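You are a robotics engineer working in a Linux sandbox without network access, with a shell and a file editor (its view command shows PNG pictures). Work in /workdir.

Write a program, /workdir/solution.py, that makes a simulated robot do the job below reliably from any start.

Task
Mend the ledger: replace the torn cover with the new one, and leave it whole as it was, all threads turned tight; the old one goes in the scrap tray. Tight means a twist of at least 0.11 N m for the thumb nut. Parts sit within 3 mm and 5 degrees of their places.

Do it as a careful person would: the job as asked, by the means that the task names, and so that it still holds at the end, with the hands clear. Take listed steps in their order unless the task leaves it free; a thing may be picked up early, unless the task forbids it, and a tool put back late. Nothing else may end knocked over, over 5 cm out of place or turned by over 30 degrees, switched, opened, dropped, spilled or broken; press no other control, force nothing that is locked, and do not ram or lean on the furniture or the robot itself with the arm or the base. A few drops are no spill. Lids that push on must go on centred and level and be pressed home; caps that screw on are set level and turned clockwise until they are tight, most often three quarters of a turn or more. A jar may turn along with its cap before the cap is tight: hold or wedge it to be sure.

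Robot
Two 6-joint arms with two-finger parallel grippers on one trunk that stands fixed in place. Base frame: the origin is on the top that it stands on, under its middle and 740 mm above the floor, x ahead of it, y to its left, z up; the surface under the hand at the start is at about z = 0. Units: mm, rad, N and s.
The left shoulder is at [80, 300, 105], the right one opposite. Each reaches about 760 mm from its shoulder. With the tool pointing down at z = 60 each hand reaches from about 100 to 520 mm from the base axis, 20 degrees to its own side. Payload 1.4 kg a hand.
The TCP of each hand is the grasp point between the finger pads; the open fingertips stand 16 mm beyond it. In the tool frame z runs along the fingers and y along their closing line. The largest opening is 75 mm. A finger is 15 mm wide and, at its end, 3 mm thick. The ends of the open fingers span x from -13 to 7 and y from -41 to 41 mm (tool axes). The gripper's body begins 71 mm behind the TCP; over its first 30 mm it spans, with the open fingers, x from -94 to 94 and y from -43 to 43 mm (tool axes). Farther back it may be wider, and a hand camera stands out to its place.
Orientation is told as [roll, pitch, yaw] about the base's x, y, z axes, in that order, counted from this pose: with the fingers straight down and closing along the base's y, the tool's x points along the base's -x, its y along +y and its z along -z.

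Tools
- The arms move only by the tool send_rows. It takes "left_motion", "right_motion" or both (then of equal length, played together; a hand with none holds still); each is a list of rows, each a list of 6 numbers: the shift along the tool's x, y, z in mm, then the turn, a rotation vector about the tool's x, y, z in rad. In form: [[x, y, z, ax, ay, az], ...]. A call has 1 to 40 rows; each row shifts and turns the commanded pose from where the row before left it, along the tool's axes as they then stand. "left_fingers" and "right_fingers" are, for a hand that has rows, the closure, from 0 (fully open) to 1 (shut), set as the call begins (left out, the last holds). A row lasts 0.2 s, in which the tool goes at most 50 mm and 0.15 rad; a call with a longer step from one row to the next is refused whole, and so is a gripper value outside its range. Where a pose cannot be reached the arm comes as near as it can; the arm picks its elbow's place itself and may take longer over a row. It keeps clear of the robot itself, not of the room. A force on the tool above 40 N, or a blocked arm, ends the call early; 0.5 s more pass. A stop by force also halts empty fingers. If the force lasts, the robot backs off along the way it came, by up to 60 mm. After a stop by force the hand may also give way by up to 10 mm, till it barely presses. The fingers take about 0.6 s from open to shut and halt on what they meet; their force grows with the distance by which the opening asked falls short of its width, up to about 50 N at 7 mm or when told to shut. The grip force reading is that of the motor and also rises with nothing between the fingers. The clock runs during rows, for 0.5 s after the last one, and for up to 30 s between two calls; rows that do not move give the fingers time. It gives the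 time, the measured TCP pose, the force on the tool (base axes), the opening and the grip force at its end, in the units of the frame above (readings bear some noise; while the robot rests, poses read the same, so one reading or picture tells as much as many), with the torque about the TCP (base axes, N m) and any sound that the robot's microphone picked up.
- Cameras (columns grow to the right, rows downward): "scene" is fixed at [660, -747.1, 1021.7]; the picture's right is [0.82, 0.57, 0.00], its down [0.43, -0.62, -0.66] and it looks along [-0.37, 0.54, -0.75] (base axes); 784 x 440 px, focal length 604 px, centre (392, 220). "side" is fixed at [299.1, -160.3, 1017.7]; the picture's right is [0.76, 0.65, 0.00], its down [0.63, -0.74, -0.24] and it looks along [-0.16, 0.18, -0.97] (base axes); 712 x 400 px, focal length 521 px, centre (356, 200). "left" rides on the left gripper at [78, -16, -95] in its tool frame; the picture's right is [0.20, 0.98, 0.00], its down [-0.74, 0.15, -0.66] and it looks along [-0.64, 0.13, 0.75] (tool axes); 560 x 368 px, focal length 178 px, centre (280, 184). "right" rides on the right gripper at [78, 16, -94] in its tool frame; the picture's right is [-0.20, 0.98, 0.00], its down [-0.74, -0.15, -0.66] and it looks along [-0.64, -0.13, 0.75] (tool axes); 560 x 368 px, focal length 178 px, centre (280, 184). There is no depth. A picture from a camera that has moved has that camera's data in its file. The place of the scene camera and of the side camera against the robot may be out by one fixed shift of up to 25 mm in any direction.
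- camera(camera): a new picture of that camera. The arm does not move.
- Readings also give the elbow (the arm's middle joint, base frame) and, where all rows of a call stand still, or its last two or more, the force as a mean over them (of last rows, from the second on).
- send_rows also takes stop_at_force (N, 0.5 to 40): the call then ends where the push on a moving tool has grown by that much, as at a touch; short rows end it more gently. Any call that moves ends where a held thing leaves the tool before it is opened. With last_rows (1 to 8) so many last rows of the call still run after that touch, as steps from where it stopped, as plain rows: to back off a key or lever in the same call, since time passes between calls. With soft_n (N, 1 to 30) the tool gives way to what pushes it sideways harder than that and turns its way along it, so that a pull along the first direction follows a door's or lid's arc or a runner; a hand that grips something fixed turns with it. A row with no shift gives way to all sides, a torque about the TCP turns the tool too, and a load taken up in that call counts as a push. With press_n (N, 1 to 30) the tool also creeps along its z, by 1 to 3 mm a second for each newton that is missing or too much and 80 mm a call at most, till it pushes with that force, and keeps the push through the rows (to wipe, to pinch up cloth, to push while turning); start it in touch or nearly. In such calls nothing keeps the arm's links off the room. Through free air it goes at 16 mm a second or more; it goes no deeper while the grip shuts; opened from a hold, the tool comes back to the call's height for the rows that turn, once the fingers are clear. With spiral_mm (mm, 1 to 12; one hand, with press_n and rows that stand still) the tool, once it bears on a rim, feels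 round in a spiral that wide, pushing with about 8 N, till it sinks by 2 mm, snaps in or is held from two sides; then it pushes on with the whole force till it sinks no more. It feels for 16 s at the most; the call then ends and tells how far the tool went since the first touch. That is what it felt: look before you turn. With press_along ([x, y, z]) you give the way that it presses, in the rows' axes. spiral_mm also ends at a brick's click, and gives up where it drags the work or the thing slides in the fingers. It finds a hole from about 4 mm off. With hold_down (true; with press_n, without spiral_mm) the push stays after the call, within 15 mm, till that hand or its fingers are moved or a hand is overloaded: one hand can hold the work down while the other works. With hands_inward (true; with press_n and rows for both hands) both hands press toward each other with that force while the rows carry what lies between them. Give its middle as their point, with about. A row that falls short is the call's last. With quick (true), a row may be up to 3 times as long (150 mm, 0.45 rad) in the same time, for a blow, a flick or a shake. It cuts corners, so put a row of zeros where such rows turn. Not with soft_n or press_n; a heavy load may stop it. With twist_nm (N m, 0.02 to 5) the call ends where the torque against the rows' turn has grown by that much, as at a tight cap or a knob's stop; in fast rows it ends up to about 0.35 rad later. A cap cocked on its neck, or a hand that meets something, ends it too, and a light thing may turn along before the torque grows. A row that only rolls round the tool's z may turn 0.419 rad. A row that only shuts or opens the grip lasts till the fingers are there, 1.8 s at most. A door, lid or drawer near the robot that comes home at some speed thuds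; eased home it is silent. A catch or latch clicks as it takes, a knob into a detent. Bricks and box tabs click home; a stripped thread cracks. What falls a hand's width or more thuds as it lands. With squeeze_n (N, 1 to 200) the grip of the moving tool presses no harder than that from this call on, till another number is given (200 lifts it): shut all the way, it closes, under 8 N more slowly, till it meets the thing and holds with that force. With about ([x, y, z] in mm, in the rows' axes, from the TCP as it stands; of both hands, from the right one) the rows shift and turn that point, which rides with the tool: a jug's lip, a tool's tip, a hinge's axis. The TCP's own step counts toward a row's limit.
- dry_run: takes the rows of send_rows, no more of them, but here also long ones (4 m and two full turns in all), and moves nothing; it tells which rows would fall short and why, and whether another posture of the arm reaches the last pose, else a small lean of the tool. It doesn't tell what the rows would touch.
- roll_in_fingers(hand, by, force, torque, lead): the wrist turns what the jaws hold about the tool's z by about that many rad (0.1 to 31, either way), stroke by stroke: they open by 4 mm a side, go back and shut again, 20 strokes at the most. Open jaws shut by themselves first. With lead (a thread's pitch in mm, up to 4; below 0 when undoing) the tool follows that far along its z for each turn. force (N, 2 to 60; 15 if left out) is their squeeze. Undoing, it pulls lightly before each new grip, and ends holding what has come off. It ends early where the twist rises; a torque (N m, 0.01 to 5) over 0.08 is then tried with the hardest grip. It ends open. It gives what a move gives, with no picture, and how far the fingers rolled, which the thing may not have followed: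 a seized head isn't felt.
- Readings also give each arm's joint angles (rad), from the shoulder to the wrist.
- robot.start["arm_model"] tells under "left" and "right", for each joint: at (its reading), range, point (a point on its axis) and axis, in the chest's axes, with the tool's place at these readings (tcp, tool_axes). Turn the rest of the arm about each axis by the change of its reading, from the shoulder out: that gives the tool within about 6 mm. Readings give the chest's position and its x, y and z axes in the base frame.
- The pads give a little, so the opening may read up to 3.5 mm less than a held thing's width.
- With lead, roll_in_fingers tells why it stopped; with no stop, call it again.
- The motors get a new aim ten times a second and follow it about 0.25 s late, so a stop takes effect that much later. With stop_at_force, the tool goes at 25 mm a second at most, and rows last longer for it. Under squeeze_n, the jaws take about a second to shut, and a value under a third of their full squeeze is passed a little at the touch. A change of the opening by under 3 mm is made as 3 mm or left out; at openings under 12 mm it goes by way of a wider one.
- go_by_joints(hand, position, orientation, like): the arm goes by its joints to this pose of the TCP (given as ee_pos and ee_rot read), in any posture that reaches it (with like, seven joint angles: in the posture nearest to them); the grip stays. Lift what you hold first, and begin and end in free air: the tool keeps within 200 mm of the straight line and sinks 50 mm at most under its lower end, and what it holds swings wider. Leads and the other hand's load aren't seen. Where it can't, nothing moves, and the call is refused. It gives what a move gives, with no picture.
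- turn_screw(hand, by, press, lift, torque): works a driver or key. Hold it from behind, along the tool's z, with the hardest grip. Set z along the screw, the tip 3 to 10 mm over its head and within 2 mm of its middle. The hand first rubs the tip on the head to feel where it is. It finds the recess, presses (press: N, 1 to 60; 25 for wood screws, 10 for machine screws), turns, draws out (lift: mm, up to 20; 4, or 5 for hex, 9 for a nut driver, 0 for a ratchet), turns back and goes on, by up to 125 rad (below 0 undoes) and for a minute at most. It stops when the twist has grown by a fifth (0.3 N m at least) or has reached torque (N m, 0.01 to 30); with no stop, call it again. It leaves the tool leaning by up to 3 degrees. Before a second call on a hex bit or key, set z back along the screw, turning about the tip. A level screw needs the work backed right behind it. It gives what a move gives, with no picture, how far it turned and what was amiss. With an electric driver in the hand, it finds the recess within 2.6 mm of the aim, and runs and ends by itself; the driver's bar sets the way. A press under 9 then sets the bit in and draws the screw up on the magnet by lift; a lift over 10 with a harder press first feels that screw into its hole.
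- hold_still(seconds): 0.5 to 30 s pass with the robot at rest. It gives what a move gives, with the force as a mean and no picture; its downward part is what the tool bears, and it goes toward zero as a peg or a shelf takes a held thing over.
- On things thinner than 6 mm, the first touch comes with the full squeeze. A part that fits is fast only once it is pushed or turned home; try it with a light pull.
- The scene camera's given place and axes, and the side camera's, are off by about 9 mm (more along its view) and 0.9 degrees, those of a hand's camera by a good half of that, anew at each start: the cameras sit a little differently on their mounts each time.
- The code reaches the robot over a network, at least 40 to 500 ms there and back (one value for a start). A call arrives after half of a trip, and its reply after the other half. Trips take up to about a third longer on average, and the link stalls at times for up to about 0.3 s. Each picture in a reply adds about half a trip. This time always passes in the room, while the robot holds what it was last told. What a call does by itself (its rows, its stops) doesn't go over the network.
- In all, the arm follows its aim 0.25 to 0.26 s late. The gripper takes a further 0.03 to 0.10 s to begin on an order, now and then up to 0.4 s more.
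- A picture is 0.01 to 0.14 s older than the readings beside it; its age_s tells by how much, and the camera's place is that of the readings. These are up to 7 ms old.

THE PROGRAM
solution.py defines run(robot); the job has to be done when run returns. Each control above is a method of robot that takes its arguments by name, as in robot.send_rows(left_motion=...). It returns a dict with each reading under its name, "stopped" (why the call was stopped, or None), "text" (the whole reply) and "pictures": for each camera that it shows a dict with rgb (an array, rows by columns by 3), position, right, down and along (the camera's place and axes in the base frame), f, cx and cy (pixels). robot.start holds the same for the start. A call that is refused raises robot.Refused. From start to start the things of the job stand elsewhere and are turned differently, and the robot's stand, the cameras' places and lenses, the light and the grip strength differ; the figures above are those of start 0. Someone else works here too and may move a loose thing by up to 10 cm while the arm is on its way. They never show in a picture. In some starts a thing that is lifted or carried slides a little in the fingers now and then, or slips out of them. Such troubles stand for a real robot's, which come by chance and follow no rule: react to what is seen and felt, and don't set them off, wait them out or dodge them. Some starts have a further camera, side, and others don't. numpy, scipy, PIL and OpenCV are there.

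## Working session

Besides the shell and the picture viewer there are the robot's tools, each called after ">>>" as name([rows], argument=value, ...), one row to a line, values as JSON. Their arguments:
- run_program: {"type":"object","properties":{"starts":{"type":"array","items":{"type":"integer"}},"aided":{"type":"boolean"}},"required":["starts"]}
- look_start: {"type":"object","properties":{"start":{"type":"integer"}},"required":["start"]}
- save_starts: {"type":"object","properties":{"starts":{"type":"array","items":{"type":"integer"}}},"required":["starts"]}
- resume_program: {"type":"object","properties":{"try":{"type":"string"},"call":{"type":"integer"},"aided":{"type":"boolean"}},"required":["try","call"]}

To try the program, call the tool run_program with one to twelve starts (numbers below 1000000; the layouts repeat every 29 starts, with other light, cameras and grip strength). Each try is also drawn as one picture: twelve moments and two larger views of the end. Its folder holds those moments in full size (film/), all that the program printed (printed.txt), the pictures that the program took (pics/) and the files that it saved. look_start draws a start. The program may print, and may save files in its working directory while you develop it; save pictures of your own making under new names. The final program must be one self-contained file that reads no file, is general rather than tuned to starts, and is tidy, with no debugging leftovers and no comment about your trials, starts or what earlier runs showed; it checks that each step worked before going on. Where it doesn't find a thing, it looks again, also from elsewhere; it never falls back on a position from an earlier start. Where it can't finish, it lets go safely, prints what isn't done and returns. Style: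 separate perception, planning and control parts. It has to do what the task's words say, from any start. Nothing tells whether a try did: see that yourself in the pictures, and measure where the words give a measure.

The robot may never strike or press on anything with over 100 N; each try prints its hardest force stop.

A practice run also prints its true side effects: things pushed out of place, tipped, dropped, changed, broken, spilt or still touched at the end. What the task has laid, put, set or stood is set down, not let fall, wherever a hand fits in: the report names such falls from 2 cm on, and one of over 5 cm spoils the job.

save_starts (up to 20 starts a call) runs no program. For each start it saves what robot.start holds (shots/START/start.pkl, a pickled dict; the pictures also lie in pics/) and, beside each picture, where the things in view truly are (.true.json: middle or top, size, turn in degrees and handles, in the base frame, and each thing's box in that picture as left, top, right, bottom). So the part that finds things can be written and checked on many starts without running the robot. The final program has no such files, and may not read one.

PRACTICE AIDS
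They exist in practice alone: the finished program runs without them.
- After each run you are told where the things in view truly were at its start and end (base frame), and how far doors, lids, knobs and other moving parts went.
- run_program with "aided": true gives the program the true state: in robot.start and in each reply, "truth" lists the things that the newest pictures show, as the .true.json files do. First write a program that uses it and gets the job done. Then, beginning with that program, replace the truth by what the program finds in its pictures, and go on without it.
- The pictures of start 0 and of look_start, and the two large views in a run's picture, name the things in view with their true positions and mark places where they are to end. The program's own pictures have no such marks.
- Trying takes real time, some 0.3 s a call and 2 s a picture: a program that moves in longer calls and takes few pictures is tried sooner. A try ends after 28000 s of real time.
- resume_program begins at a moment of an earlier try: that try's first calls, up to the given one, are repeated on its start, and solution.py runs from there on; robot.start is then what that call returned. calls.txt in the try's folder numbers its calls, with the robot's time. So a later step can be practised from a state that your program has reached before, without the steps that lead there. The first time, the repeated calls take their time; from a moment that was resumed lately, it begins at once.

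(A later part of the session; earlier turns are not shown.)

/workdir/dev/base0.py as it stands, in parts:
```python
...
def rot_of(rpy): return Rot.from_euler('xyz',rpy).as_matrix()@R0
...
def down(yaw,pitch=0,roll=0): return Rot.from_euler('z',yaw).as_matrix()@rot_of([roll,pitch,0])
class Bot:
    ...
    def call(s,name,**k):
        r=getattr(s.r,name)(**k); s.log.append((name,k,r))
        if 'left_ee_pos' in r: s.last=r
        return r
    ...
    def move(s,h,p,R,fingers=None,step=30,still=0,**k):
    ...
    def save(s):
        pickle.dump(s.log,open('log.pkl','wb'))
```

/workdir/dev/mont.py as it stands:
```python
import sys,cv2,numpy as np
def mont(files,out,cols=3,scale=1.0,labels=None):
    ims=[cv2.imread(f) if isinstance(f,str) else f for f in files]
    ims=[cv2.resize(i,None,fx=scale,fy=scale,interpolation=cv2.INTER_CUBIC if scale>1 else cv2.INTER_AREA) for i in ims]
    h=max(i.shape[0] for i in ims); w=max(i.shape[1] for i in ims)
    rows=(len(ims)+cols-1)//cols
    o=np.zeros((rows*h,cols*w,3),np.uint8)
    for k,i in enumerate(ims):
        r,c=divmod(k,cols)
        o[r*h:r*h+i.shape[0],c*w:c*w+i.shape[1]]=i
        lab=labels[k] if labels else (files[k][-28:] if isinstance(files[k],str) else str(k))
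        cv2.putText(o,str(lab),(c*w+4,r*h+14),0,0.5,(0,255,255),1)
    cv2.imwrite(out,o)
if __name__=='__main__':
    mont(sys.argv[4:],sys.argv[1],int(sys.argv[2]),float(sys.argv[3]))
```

```bash
cd /workdir; ls runs/003_start0 runs/003_start0/*/ ; cut -c1-220 runs/003_start0/printed.txt | head -100; head -5 runs/003_start0/calls.txt
```

```text
runs/003_start0:
calls.txt
film
film.png
log.pkl
pics
printed.txt
solution.py

runs/003_start0/film/:
00_0s.png
01_6s.png
02_17s.png
03_22s.png
04_27s.png
05_32s.png
06_43s.png
07_48s.png
08_53s.png
09_58s.png
10_69s.png
11_71s.png

runs/003_start0/pics/:
000_left.json
000_left.png
000_right.json
000_right.png
000_scene.json
000_scene.png
000_side.json
000_side.png
004_left.json
004_left.png
070_left.json
070_left.png
072_left.json
072_left.png
075_left.json
075_left.png
077_left.json
077_left.png
079_left.json
079_left.png
082_left.json
082_left.png
/workdir/runs/003_start0 ['Refused', 'start']
1 t 0.9 left aim [395.4 297.  121.9] err [0. 0. 0.] [0. 0. 0.] F [-0.3, 0.9, 0.3] M [0.01, 0.04, 0.02] w 75.0 0.1 None []
time: 0.9
left_ee_pos: [395.4, 297.0, 121.9]
left_ee_rot: [-0.002, 0.017, 0.002]
left_contact_force: [-0.3, 0.9, 0.3]
left_mean force: [0.02, 0.03, -0.13]
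left_moment: [0.01, 0.04, 0.02]
left_gripper_width: 75.0
left_grasp_force: 0.1
left_joint angles: [0.007, 0.438, 0.0, 1.304, 1.417, 1.569, 0.009]
left_elbow: [191.9, 299.1, 344.4]
right_ee_pos: [395.1, -296.6, 123.6]
right_ee_rot: [0.004, 0.028, 0.0]
right_contact_force: [-0.8, -0.6, -0.7]
right_mean force: [-0.02, -0.23, -0.01]
right_moment: [-0.03, 0.02, 0.01]
right_gripper_width: 75.0
right_grasp_force: 0.0
right_joint angles: [0.007, 0.449, 0.0, 1.285, 1.436, 1.567, 0.007]
right_elbow: [194.1, -299.0, 343.0]
left joints allow a turn about the tool's z of: [2.094, -2.094]
chest position: [-0.1, -0.0, 105.1]
chest axes: [[1.0, 0.0, 0.0], [0.0, 1.0, 0.0], [0.0, 0.0, 1.0]]
dict_keys(['stopped', 'text', 'time', 'left_ee_pos', 'left_ee_rot', 'left_contact_force', 'left_mean force', 'left_moment', 'left_gripper_width', 'left_grasp_force', 'left_joint angles', 'left_elbow', 'right_ee_pos', 'ri
2 t 1.9 left aim [395.4 297.  121.9] err [0. 0. 0.] [0. 0. 0.] F [-0.2, 0.0, 0.3] M [0.02, -0.01, -0.02] w 75.0 0.0 None []
3 t 4.4 left aim [264. 121. 160.] err [ 0.7  0.5 -3.4] [-0.3   0.07 -0.  ] F [-2.4, 2.6, -1.6] M [-0.01, -0.05, -0.07] w 75.0 0.1 None []
taken dict_keys(['stopped', 'text', 'taken', 'truth', 'pictures']) 0.5468466281890869
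5 t 6.0 left aim [264. 121. 160.] err [ 0.8  0.4 -3.3] [-0.37 -0.03  0.11] F [-1.0, 0.5, 0.6] M [-0.02, -0.02, -0.03] w 75.0 0.1 None []
6 t 7.0 left aim [265. 121. 160.] err [ 0.3  0.6 -2.4] [-0.3   0.07  0.17] F [-3.2, 2.3, -1.9] M [-0.02, -0.02, 0.01] w 75.0 0.0 None []
7 t 8.0 left aim [266. 121. 160.] err [-0.2 -0.1 -1.6] [-0.3   0.07  0.11] F [-1.1, 1.1, -0.9] M [-0.03, -0.01, -0.02] w 75.0 0.0 None []
8 t 9.1 left aim [267. 121. 160.] err [-0.3 -0.4 -1.1] [-0.3   0.07  0.17] F [-0.6, 1.4, -1.0] M [0.0, -0.03, 0.0] w 75.0 0.0 None []
9 t 10.1 left aim [268. 121. 160.] err [-1.3 -0.4 -1.1] [-0.3   0.07  0.17] F [-0.6, 1.2, -0.5] M [0.0, -0.01, 0.02] w 75.0 0.2 None []
10 t 11.2 left aim [269. 121. 160.] err [-0.8 -0.6 -0.8] [-0.3   0.07  0.17] F [-1.5, -0.2, -0.8] M [-0.01, 0.03, -0.01] w 75.0 0.1 None []
11 t 12.2 left aim [270. 121. 160.] err [-0.4 -0.9 -1.1] [-0.3   0.07  0.29] F [-1.6, 0.5, -0.7] M [-0.02, -0.03, -0.04] w 75.0 0.1 None []
12 t 13.3 left aim [269. 121. 160.] err [ 0.4 -1.  -1.1] [-0.33  0.02  0.17] F [-0.5, -0.5, -0.7] M [-0.01, 0.01, 0.06] w 75.0 0.0 None []
13 t 14.4 left aim [268. 121. 160.] err [ 0.4 -0.7 -1. ] [-0.24  0.16  0.17] F [0.8, -0.6, -0.2] M [0.0, 0.01, -0.01] w 75.0 0.1 None []
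14 t 15.6 left aim [267. 121. 160.] err [ 1.1 -1.  -1. ] [-0.24  0.16  0.11] F [-0.1, -0.1, 0.4] M [-0.01, 0.03, -0.02] w 75.0 0.1 None []
15 t 16.6 left aim [266. 121. 160.] err [ 1.5 -1.1 -0.5] [-0.24  0.16  0.11] F [2.0, 0.0, -0.5] M [0.01, -0.01, -0.09] w 75.0 0.0 None []
16 t 17.6 left aim [265. 121. 160.] err [ 1.8 -1.  -0.2] [-0.24  0.16  0.11] F [1.2, -1.0, -0.1] M [0.0, -0.04, -0.03] w 75.0 0.1 None []
17 t 18.7 left aim [264. 121. 160.] err [ 1.4 -0.6 -0.9] [-0.17  0.26  0.11] F [1.2, -0.7, 0.5] M [0.0, 0.02, -0.03] w 75.0 0.0 None []
18 t 19.7 left aim [263. 121. 160.] err [ 1.4  0.  -0.8] [-0.17  0.26  0.11] F [1.2, -0.3, -0.4] M [-0.03, -0.04, -0.01] w 75.0 0.0 None []
19 t 20.8 left aim [262. 121. 160.] err [ 0.1 -0.1 -1. ] [-0.11  0.35  0.06] F [1.2, -1.3, 0.7] M [0.03, 0.03, 0.03] w 75.0 0.1 None []
20 t 21.8 left aim [261. 121. 160.] err [ 1.   0.  -0.7] [-0.11  0.35  0.06] F [0.5, -0.4, 0.8] M [0.01, 0.0, 0.01] w 75.0 0.1 None []
21 t 22.8 left aim [260. 121. 160.] err [ 1.2 -0.7 -0.7] [-0.17  0.26  0.06] F [1.3, -0.3, 0.1] M [0.01, 0.0, -0.07] w 75.0 0.1 None []
22 t 23.9 left aim [260. 122. 160.] err [ 0.7 -0.6 -1.1] [-0.11  0.35  0.17] F [2.3, -0.8, 0.6] M [-0.01, 0.02, -0.03] w 75.0 0.1 None []
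23 t 24.9 left aim [260. 123. 160.] err [ 0.1 -0.4 -0.8] [-0.11  0.35  0.17] F [1.7, -1.1, 0.4] M [-0.01, -0.03, 0.0] w 75.0 0.0 None []
24 t 26.0 left aim [260. 124. 160.] err [ 0.1 -1.4 -0.9] [-0.11  0.35  0.17] F [0.9, 0.0, 0.3] M [0.02, -0.04, -0.02] w 75.0 0.0 None []
25 t 27.0 left aim [260. 125. 160.] err [ 0.  -1.7 -0.3] [-0.17  0.26  0.29] F [0.3, -1.0, 0.3] M [-0.01, 0.0, 0.0] w 75.0 0.0 None []
26 t 28.1 left aim [260. 126. 160.] err [ 0.2 -2.3  0.1] [-0.24  0.16  0.29] F [1.5, -1.5, 0.2] M [-0.01, 0.02, 0.05] w 75.0 0.0 None []
27 t 29.1 left aim [260. 127. 160.] err [-0.4 -1.2 -0.4] [-0.08  0.4   0.29] F [-1.1, 0.8, -0.7] M [-0.02, -0.02, -0.02] w 75.0 0.2 None []
28 t 30.2 left aim [260. 128. 160.] err [-0.2 -2.  -0.4] [-0.14  0.3   0.29] F [0.1, -1.6, -0.1] M [-0.01, 0.0, 0.04] w 75.0 0.1 None []
29 t 31.2 left aim [260. 129. 160.] err [-0.3 -1.6 -0.9] [-0.08  0.4   0.29] F [1.8, -1.0, 0.7] M [0.02, 0.02, -0.01] w 75.0 0.1 None []
30 t 32.3 left aim [260. 128. 160.] err [-0.4 -0.7 -0.9] [-0.08  0.4   0.29] F [-0.3, -1.1, 0.3] M [-0.02, -0.01, -0.01] w 75.0 0.0 None []
31 t 33.3 left aim [260. 127. 160.] err [-0.6  0.1 -0.9] [-0.08  0.4   0.17] F [-0.4, 0.2, 0.4] M [0.01, -0.01, -0.03] w 75.0 0.1 None []
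32 t 34.3 left aim [260. 126. 160.] err [-0.4  0.5 -0.3] [-0.25  0.24  0.11] F [-0.7, 0.5, -0.8] M [0.02, 0.0, -0.02] w 75.0 0.0 None []
33 t 35.4 left aim [260. 125. 160.] err [-0.1  1.  -0.3] [-0.25  0.24  0.11] F [-0.4, 0.9, -0.3] M [-0.01, 0.02, -0.02] w 75.0 0.1 None []
34 t 36.4 left aim [260. 124. 160.] err [-0.3  1.4  0. ] [-0.25  0.24  0.11] F [-1.2, 1.1, -1.2] M [-0.02, 0.01, -0.02] w 75.0 0.0 None []
35 t 37.4 left aim [260. 123. 160.] err [-0.3  2.4  0. ] [-0.25  0.24  0.11] F [-0.5, 0.8, -1.3] M [-0.02, 0.0, -0.04] w 75.0 0.1 None []
36 t 38.4 left aim [260. 122. 160.] err [0.2 1.8 0. ] [-0.25  0.24  0.11] F [0.2, 1.0, 0.1] M [-0.03, -0.02, -0.01] w 75.0 0.0 None []
37 t 39.5 left aim [260. 121. 160.] err [0.3 2.8 0. ] [-0.25  0.24  0.11] F [-0.7, 1.2, -0.5] M [-0.01, 0.01, 0.01] w 75.0 0.1 None []
38 t 40.5 left aim [260. 120. 160.] err [ 0.   2.1 -0.1] [-0.28  0.19  0.11] F [0.4, 1.0, 0.1] M [0.02, 0.0, -0.04] w 75.0 0.0 None []
39 t 41.5 left aim [260. 119. 160.] err [-1.   2.1 -0.3] [-0.25  0.24  0.11] F [-0.4, 1.4, -0.6] M [0.02, 0.02, -0.02] w 75.0 0.0 None []
40 t 42.6 left aim [260. 119. 159.] err [-0.9  2.2  0.7] [-0.25  0.24  0.11] F [-0.4, 0.8, 0.2] M [0.01, 0.0, -0.02] w 75.0 0.0 None []
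41 t 43.7 left aim [260. 119. 158.] err [-0.1  1.7  1.3] [-0.3   0.07  0.06] F [-0.3, 0.7, -0.7] M [-0.02, -0.01, -0.04] w 75.0 0.1 None []
42 t 44.7 left aim [260. 119. 157.] err [0.  1.7 2.3] [-0.3   0.07  0.06] F [1.0, -0.3, 0.0] M [0.03, 0.0, -0.04] w 75.0 0.1 None []
43 t 45.8 left aim [260. 119. 156.] err [0.  1.2 2. ] [-0.33  0.02  0.06] F [2.5, -1.5, 1.9] M [0.04, -0.01, -0.05] w 75.0 0.1 None []
44 t 46.8 left aim [260. 119. 155.] err [-0.3  1.3  2.2] [-0.3   0.07  0.06] F [0.2, 0.0, -0.4] M [0.04, 0.02, 0.0] w 75.0 0.1 None []
45 t 47.9 left aim [260. 119. 154.] err [-0.2  0.7  2.6] [-0.3   0.07  0.06] F [-0.6, 0.6, 0.0] M [0.04, 0.02, -0.01] w 75.0 0.1 None []
46 t 48.9 left aim [260. 119. 153.] err [ 0.3 -0.3  2.2] [-0.33  0.02  0.06] F [-0.3, -0.3, 0.4] M [-0.01, 0.01, -0.03] w 75.0 0.2 None []
47 t 50.0 left aim [260. 119. 152.] err [ 0.1 -0.1  2.4] [-0.3   0.07  0.17] F [0.0, -0.7, 0.8] M [0.01, 0.02, 0.01] w 75.0 0.0 None []
48 t 51.1 left aim [260. 119. 153.] err [0.1 0.  1.4] [-0.3   0.07  0.17] F [-0.5, 1.6, 0.7] M [0.0, -0.01, 0.0] w 75.0 0.0 None []
49 t 52.1 left aim [260. 119. 154.] err [0.  0.1 0.5] [-0.3   0.07  0.17] F [-1.3, 0.7, 0.6] M [0.01, 0.02, 0.0] w 75.0 0.1 None []
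50 t 53.2 left aim [260. 119. 155.] err [ 0.   0.1 -0.5] [-0.3   0.07  0.17] F [-0.4, 0.4, -0.4] M [0.0, 0.01, 0.0] w 75.0 0.1 None []
51 t 54.2 left aim [260. 119. 156.] err [ 0.6 -0.2 -0.6] [-0.3   0.07  0.17] F [-1.0, 0.7, -0.7] M [0.02, -0.02, 0.01] w 75.0 0.1 None []
52 t 55.3 left aim [260. 119. 157.] err [ 0.4 -0.2  0.2] [-0.3   0.07  0.17] F [-1.1, 1.4, -0.4] M [-0.01, -0.01, 0.03] w 75.0 0.0 None []
53 t 56.3 left aim [260. 119. 158.] err [0.9 0.4 0. ] [-0.3   0.07  0.29] F [-1.9, 1.4, -2.0] M [0.0, -0.04, 0.02] w 75.0 0.1 None []
54 t 57.5 left aim [260. 119. 159.] err [ 0.4  0.  -0.6] [-0.28  0.19  0.17] F [-0.3, -0.3, -0.7] M [-0.01, -0.02, 0.0] w 75.0 0.0 None []
55 t 58.5 left aim [260. 119. 160.] err [ 0.7 -0.3 -0.6] [-0.35  0.1   0.17] F [-0.5, 0.8, -0.8] M [-0.03, -0.06, 0.01] w 75.0 0.1 None []
56 t 59.5 left aim [260. 119. 161.] err [ 0.2  0.1 -0.5] [-0.28  0.19  0.17] F [-0.8, 0.8, -1.5] M [0.0, 0.01, -0.02] w 75.0 0.0 None []
57 t 60.6 left aim [260. 119. 162.] err [-0.3  0.2 -1.2] [-0.22  0.29  0.06] F [-2.0, 2.4, -1.2] M [-0.02, -0.02, -0.02] w 75.0 0.1 None []
58 t 61.8 left aim [264. 121. 110.] err [ 0.9 -2.7  2.4] [-0.4  -0.08  0.29] F [0.0, -1.3, 1.7] M [0.02, 0.05, 0.01] w 75.0 0.1 None []
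60 t 63.3 left aim [264. 121.  85.] err [ 0.2 -1.3  0.6] [-0.3   0.07  0.29] F [0.3, -0.2, 2.0] M [0.02, -0.01, 0.03] w 75.0 0.1 None []
62 t 65.0 left aim [264. 121.  85.] err [ 0.3 -0.9 -1.2] [-0.24  0.16  0.  ] F [0.6, -1.0, -0.1] M [0.04, -0.02, 0.01] w 53.0 0.0 None []
64 t 66.7 left aim [264. 121.  85.] err [ 0.2 -1.1 -1.2] [-0.24  0.16  0.  ] F [-0.4, -0.5, 0.7] M [0.02, 0.0, 0.01] w 38.1 0.1 None []
66 t 68.4 left aim [264. 121.  85.] err [ 0.  -0.6 -1.7] [-0.17  0.26  0.  ] F [0.2, -0.4, 0.8] M [-0.01, 0.0, -0.02] w 23.0 0.0 None []
68 t 70.2 left aim [264. 121.  85.] err [ 0.1 -0.5 -1.7] [ 0.    0.   -0.23] F [-0.2, 0.1, -0.2] M [-0.05, 0.01, 0.03] w 0.0 39.0 None []
1 0.9 s send_rows
2 1.9 s send_rows
3 4.4 s send_rows
4 4.7 s camera
5 6.0 s send_rows
```

View /workdir/runs/003_start0/film.png

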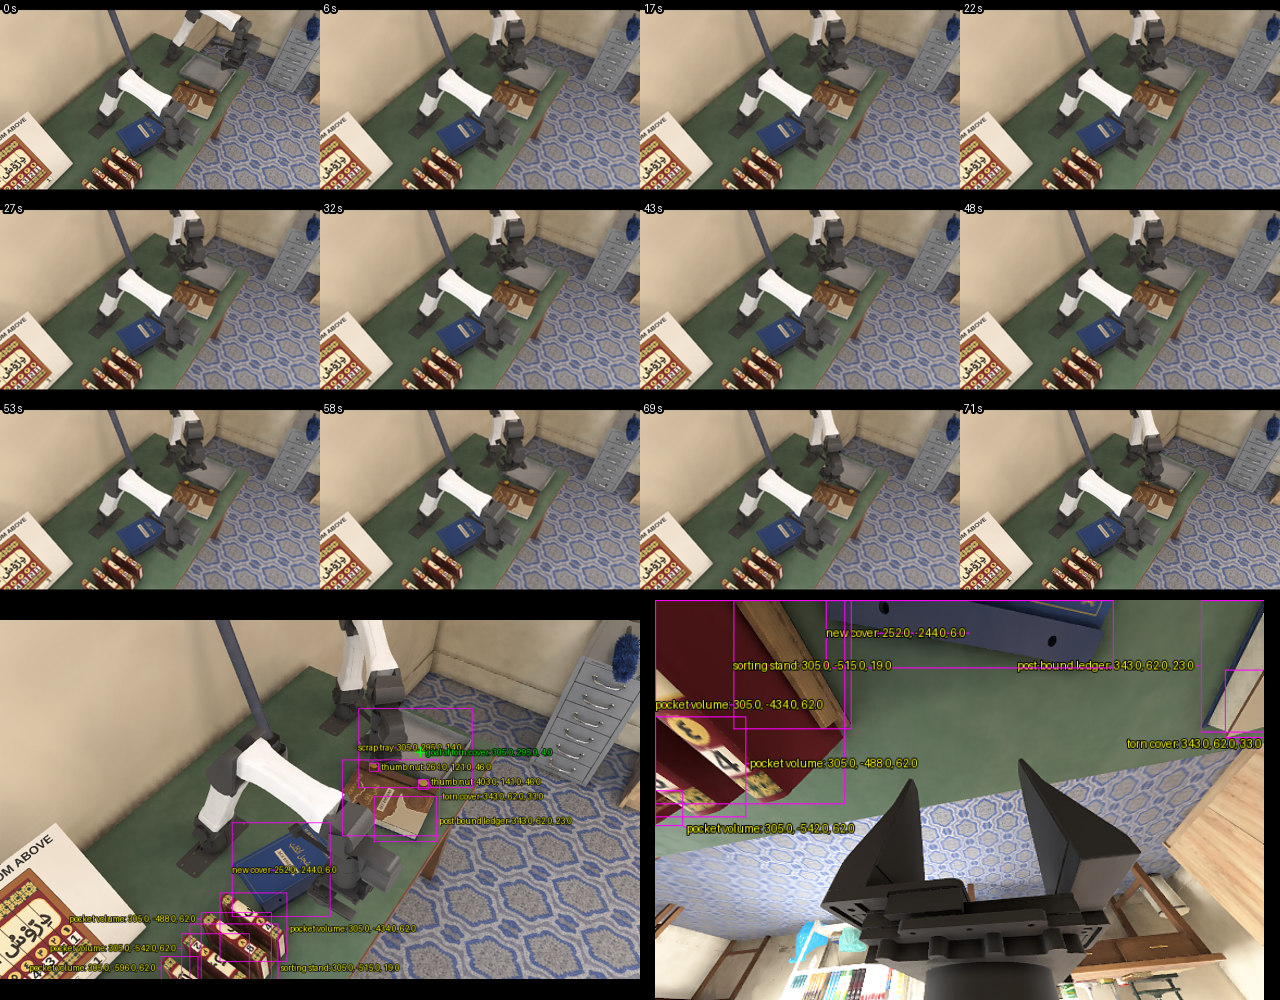

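```bash
cd /workdir; python3 dev/mont.py view/a.png 2 1.7 runs/003_start0/pics/0{04,70,72,75,79,82}_left.png; python3 -c "
import pickle
L=pickle.load(open('runs/003_start0/log.pkl','rb'))
print(L[1][2].keys()); print(L[4][2].keys()); print(L[4][2]['truth'][0]); print({k:v for k,v in L[4][2]['pictures']['left'].items() if k!='rgb'})"
```

```text
dict_keys(['stopped', 'text', 'time', 'left_ee_pos', 'left_ee_rot', 'left_contact_force', 'left_mean force', 'left_moment', 'left_gripper_width', 'left_grasp_force', 'left_joint angles', 'left_elbow', 'right_ee_pos', 'right_ee_rot', 'right_contact_force', 'right_mean force', 'right_moment', 'right_gripper_width', 'right_grasp_force', 'right_joint angles', 'right_elbow', "left joints allow a turn about the tool's z of", 'chest position', 'chest axes', 'truth', 'pictures'])
dict_keys(['stopped', 'text', 'taken', 'truth', 'pictures'])
{'name': 'post-bound ledger', 'centre': [343.0, 62.0, 23.0], 'size': [165.0, 225.0, 46.0], 'yaw': 98.0, 'tilt': 0, 'foot_top_z': [0.0, 46.0]}
{'position': array([192.2, 152.7, 252.1]), 'right': array([ 0.3839,  0.9234, -0.0051]), 'down': array([ 0.6962, -0.2858,  0.6585]), 'along': array([ 0.6066, -0.2564, -0.7525]), 'f': 177.6, 'cx': 280.0, 'cy': 184.0, 'age_s': 0.029}
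```

View /workdir/view/a.png

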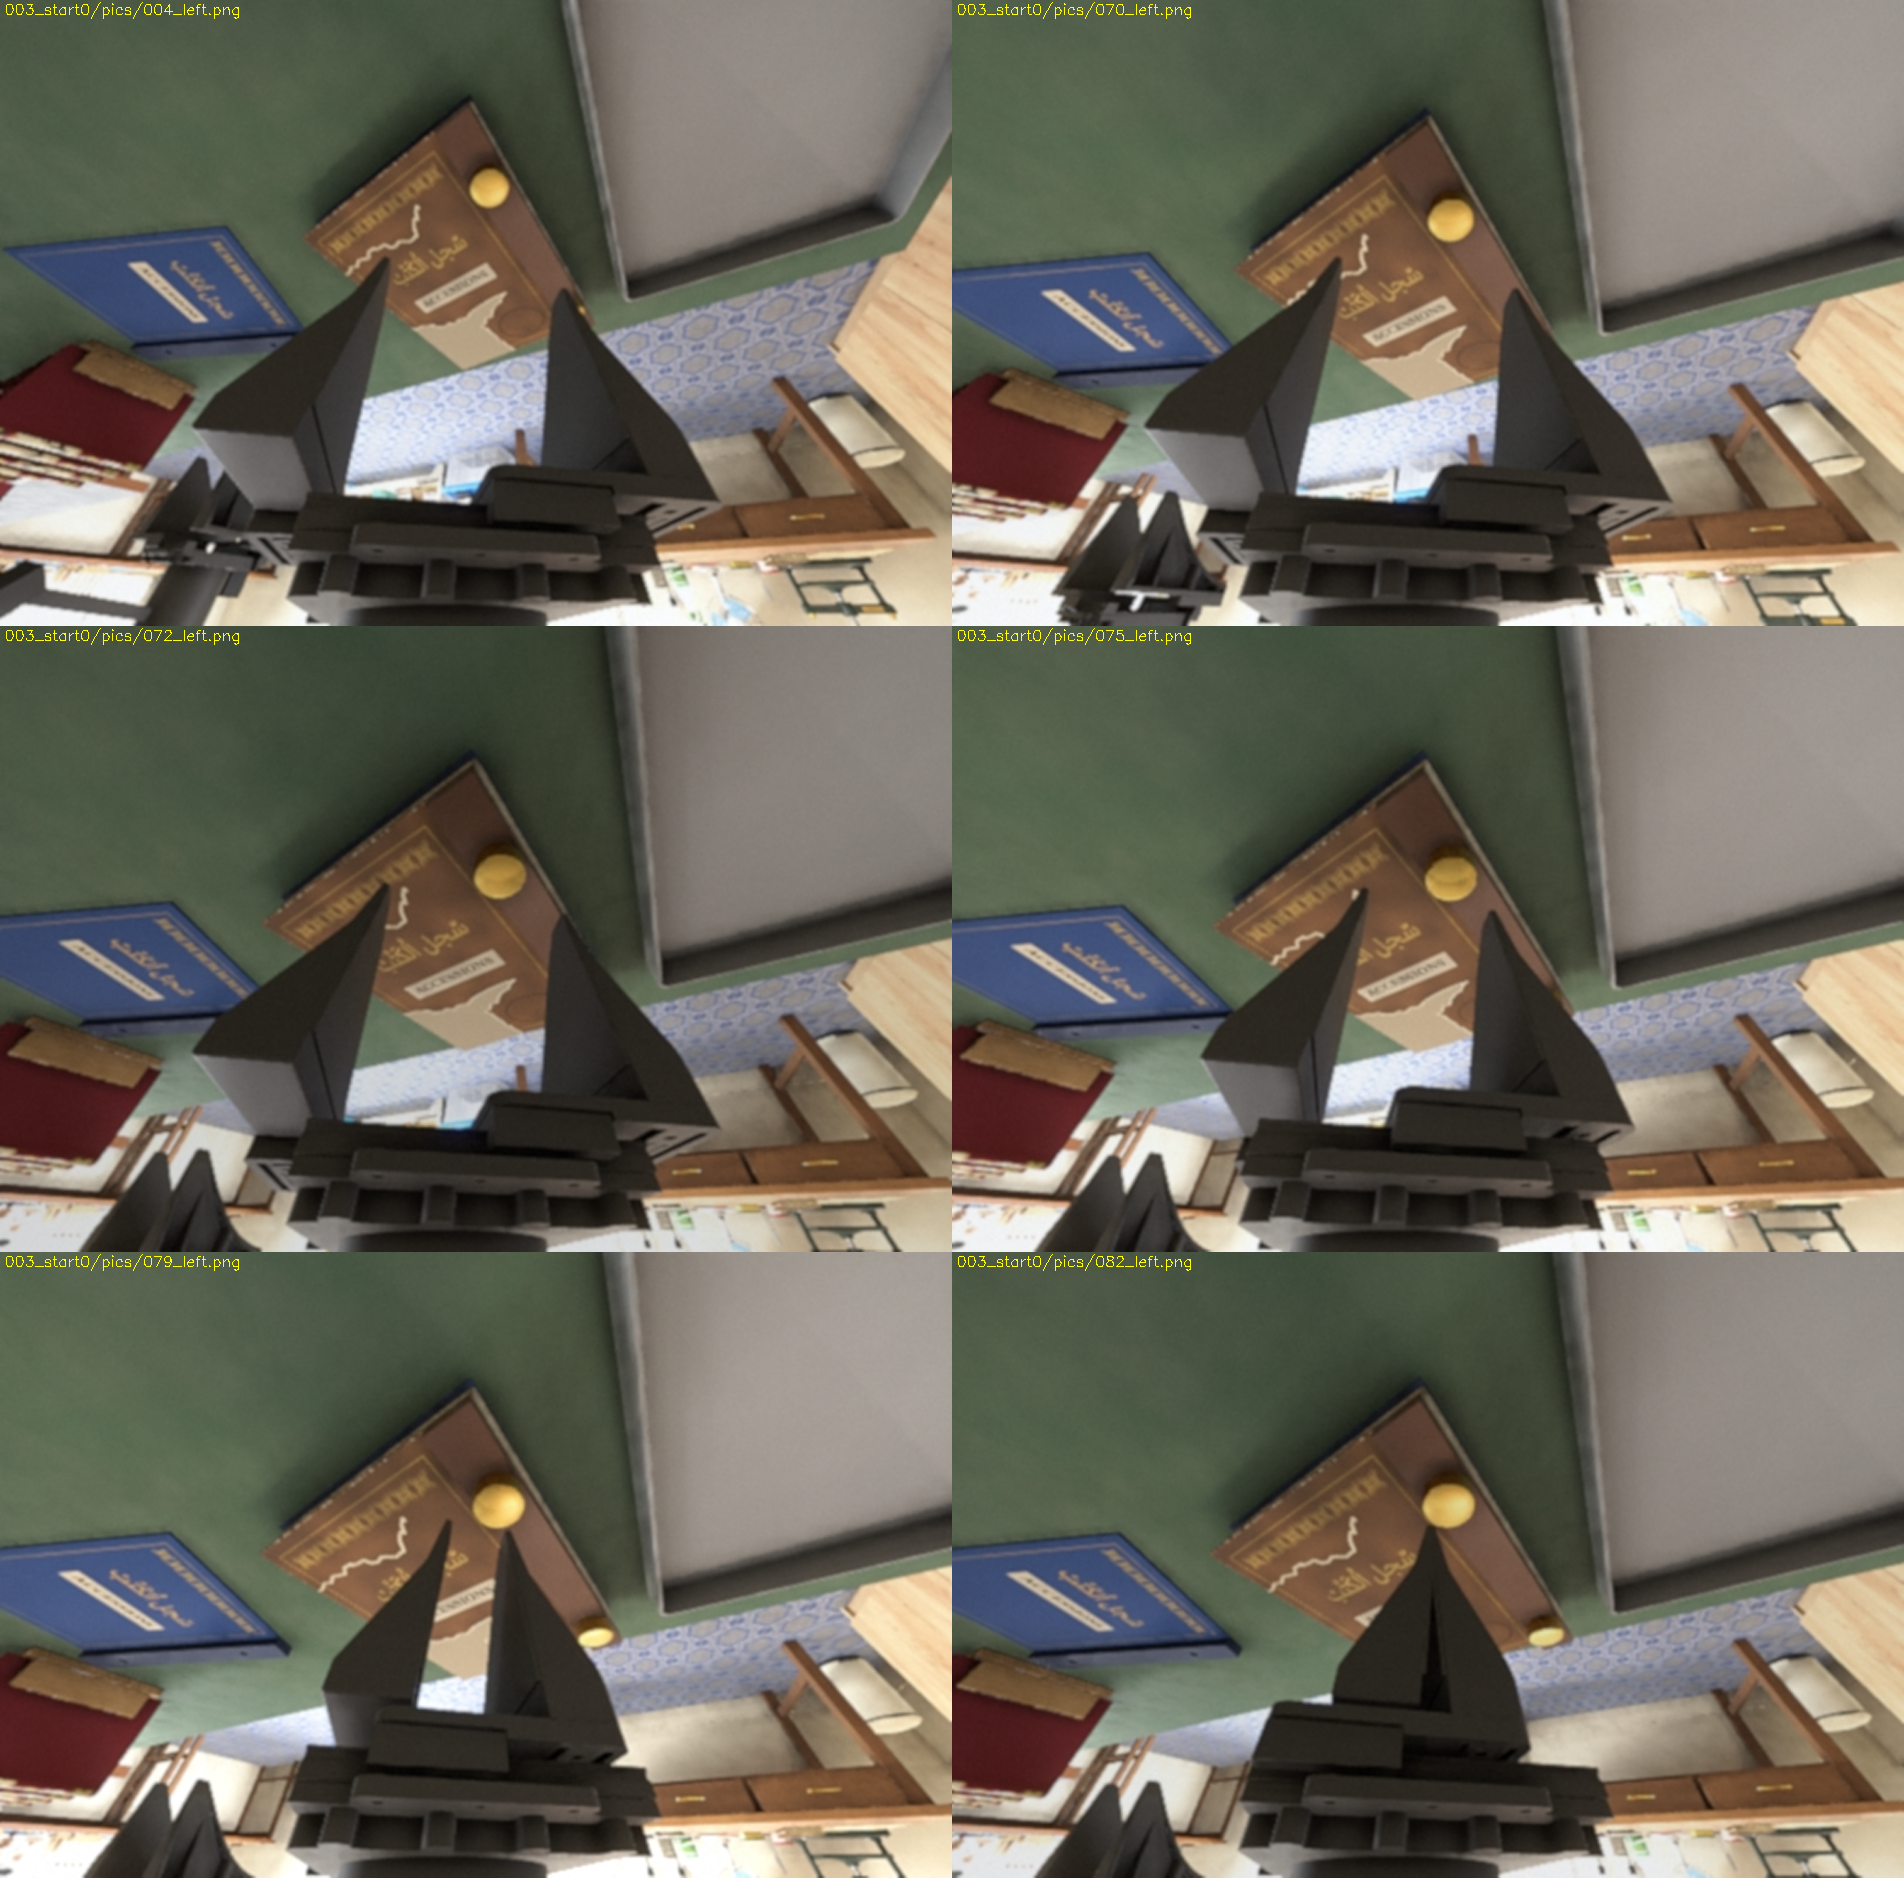

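```bash
cd /workdir; cat > dev/ov.py <<'E'
import numpy as np,cv2,pickle,sys
sys.path.insert(0,'/workdir/dev')
from base0 import *
from mont import mont
def proj(p,P):
    d=np.atleast_2d(P)-p['position']; z=d@p['along']
    return np.c_[p['cx']+p['f']*(d@p['right'])/z,p['cy']+p['f']*(d@p['down'])/z]
def poly(im,p,P,S,col=(0,255,255),closed=True):
    q=proj(p,P)*S
    cv2.polylines(im,[np.int32((q-0.5)*16)],closed,col,1,cv2.LINE_AA,4)
def rz(a): return Rot.from_euler('z',a).as_matrix()
def rect(x0,x1,y0,y1,z): return np.array([[x0,y0,z],[x1,y0,z],[x1,y1,z],[x0,y1,z]],float)
def circ(x,y,z,r): a=np.linspace(0,6.283,30); return np.c_[x+r*np.cos(a),y+r*np.sin(a),z+0*a]
def big(p,S): return cv2.resize(p['rgb'][:,:,::-1].copy(),None,fx=S,fy=S,interpolation=cv2.INTER_CUBIC)
E
python3 - <<'E'
import sys; sys.path.insert(0,'dev')
from ov import *
L=pickle.load(open('runs/003_start0/log.pkl','rb'))
ims=[]
for i in (4,61,67,69):
    p=L[i][2]['pictures']['left'];S=3
    im=big(p,S)
    W=lambda P:P@rz(np.radians(98)).T+[343,62,0]
    poly(im,p,W(rect(-82.5,82.5,-112.5,112.5,29)),S)
    poly(im,p,W(rect(56.5,82.5,-112.5,112.5,39)),S)
    for y in(-70,70): poly(im,p,W(circ(69.5,y,52,12)),S)
    r=L[i-1][2]; t=np.array(r['left_ee_pos']);R=rot_of(r['left_ee_rot']); w=r['left_gripper_width']/2
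    for s in(-1,1): poly(im,p,rect(-13,7,s*w,s*(w+3),16)@R.T+t,S,(0,0,255))
    poly(im,p,circ(0,0,0,1)@R.T+t,S,(0,0,255))
    print(R.T@(p['position']-t),R.T@p['along'],R.T@p['right'])
    ims.append(im[100:850,350:1300])
mont(ims,'view/a.png',2)
E
```

```text
[ 77.26252247 -15.6641899  -95.57759035] [-0.64391662  0.13466337  0.75312544] [ 2.04554308e-01  9.78892371e-01 -2.03542967e-04]
[ 77.27718777 -16.0786357  -95.17554163] [-0.64279437  0.13422807  0.75402539] [ 2.03922426e-01  9.79067675e-01 -4.03158612e-04]
[ 77.5533376  -16.32722755 -95.26463913] [-0.64348404  0.13315507  0.75375819] [ 2.02294330e-01  9.79334881e-01 -2.92060053e-04]
[ 77.23590929 -16.60284062 -95.2       ] [-0.64237881  0.13465696  0.7544    ] [ 2.04422025e-01  9.78896402e-01 -7.00000000e-04]
```

View /workdir/view/a.png

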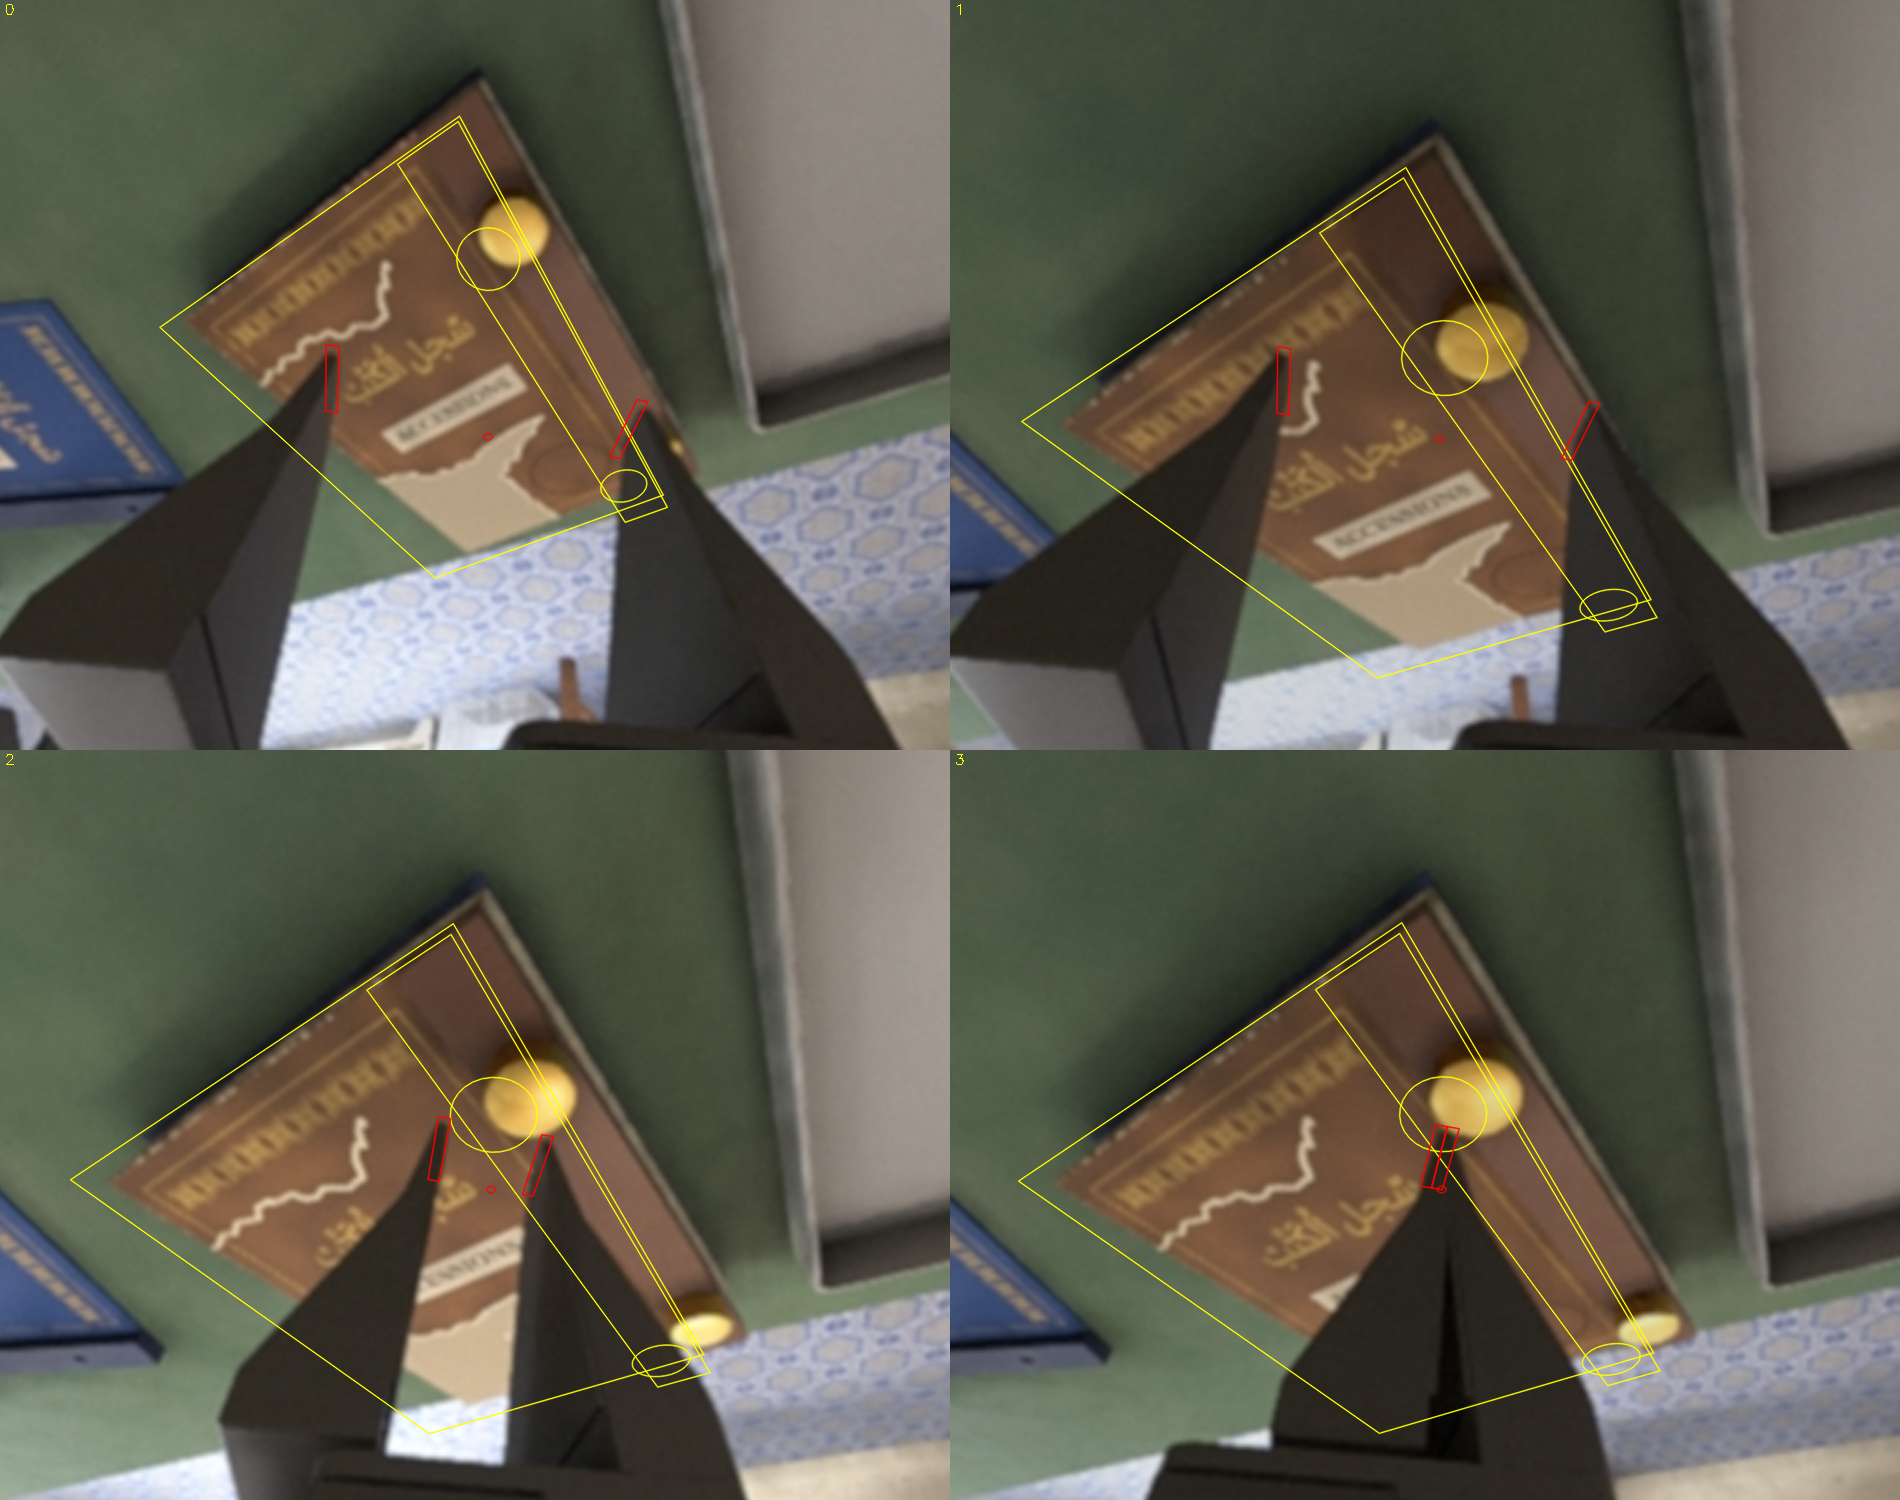

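```bash
cd /workdir; cat >> dev/base0.py <<'E'
class Kin:
    def __init__(s,start,h):
        m=start['arm_model'][h]; k=[0,1,3,4,5,6]; s.k=k
        s.q0=np.array(m['at'])[k]; s.rng=np.array(m['range'])[k]
        c=np.array(start['chest position'])
        s.pt=np.array(m['point'])[k]+c; s.ax=np.array(m['axis'])[k]; s.ax/=np.linalg.norm(s.ax,axis=1)[:,None]
        s.p=np.array(m['tcp'])+c; s.R=Rot.from_matrix(np.array(m['tool_axes']).T).as_matrix()
    def fk(s,q,jac=False):
        R=np.eye(3);t=np.zeros(3);A=[];P=[]
        for i in range(6):
            A.append(R@s.ax[i]);P.append(R@s.pt[i]+t)
            Q=Rot.from_rotvec(s.ax[i]*(q[i]-s.q0[i])).as_matrix()
            t=t+R@(s.pt[i]-Q@s.pt[i]);R=R@Q
        p=R@s.p+t;R=R@s.R
        if jac:
            A=np.array(A);P=np.array(P)
            return p,R,np.r_[np.cross(A,p-P).T,A.T],A,P
        return p,R
    def ik(s,p,R,q):
        q=np.array(q,float)
        for _ in range(60):
            a,B,J,_,_=s.fk(q,True)
            e=np.r_[(p-a)/300,Rot.from_matrix(R@B.T).as_rotvec()]
            if np.abs(e).max()<1e-5:break
            J=J.copy();J[:3]/=300
            d=np.linalg.solve(J.T@J+1e-4*np.eye(6),J.T@e)
            q+=d*min(1,0.4/np.abs(d).max())
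        return q,np.abs(e).max()
E
cat > dev/e2.py <<'E'
def run(robot):
    np.set_printoptions(suppress=True)
    b=Bot(robot); rng=np.random.default_rng(1)
    try:
        T={}
        for t in robot.start['truth']: T.setdefault(t['name'],[]).append(t)
        for h,name,n in (('left','torn cover',14),('right','new cover',10),('right','torn cover',10)):
            K=Kin(robot.start,h); c=np.array(T[name][0]['centre']); base=K.pt[0]
            home=b.cmd[h]
            b.move(h,home[0]+[0,0,80],home[1],fingers=0.98)
            k=0
            while k<n:
                rad=np.arctan2(*(c-base)[1::-1])
                yaw=rad+rng.uniform(-1.3,1.3)
                R=down(yaw,rng.uniform(-0.1,0.45),rng.uniform(-0.2,0.2))
                p=c+np.r_[rng.uniform(-35,35,2),0]+40*np.array([np.cos(yaw),np.sin(yaw),0]); p[2]=rng.uniform(100,190)
                if name=='new cover': p[2]=max(p[2],140) if p[1]<-300 else p[2]
                q,e=K.ik(p,R,np.array(b.last[h+'_joint angles'])[K.k])
                if e>1e-3 or (q<K.rng[:,0]+.1).any() or (q>K.rng[:,1]-.1).any(): continue
                k+=1
                b.move(h,p,R,still=3)
                b.call('camera',camera=h)
            b.move(h,home[0]+[0,0,80],home[1])
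            b.move(h,*home)
    finally: b.save()
E
cat dev/base0.py dev/e2.py > solution.py
```

```text
(no output)
```

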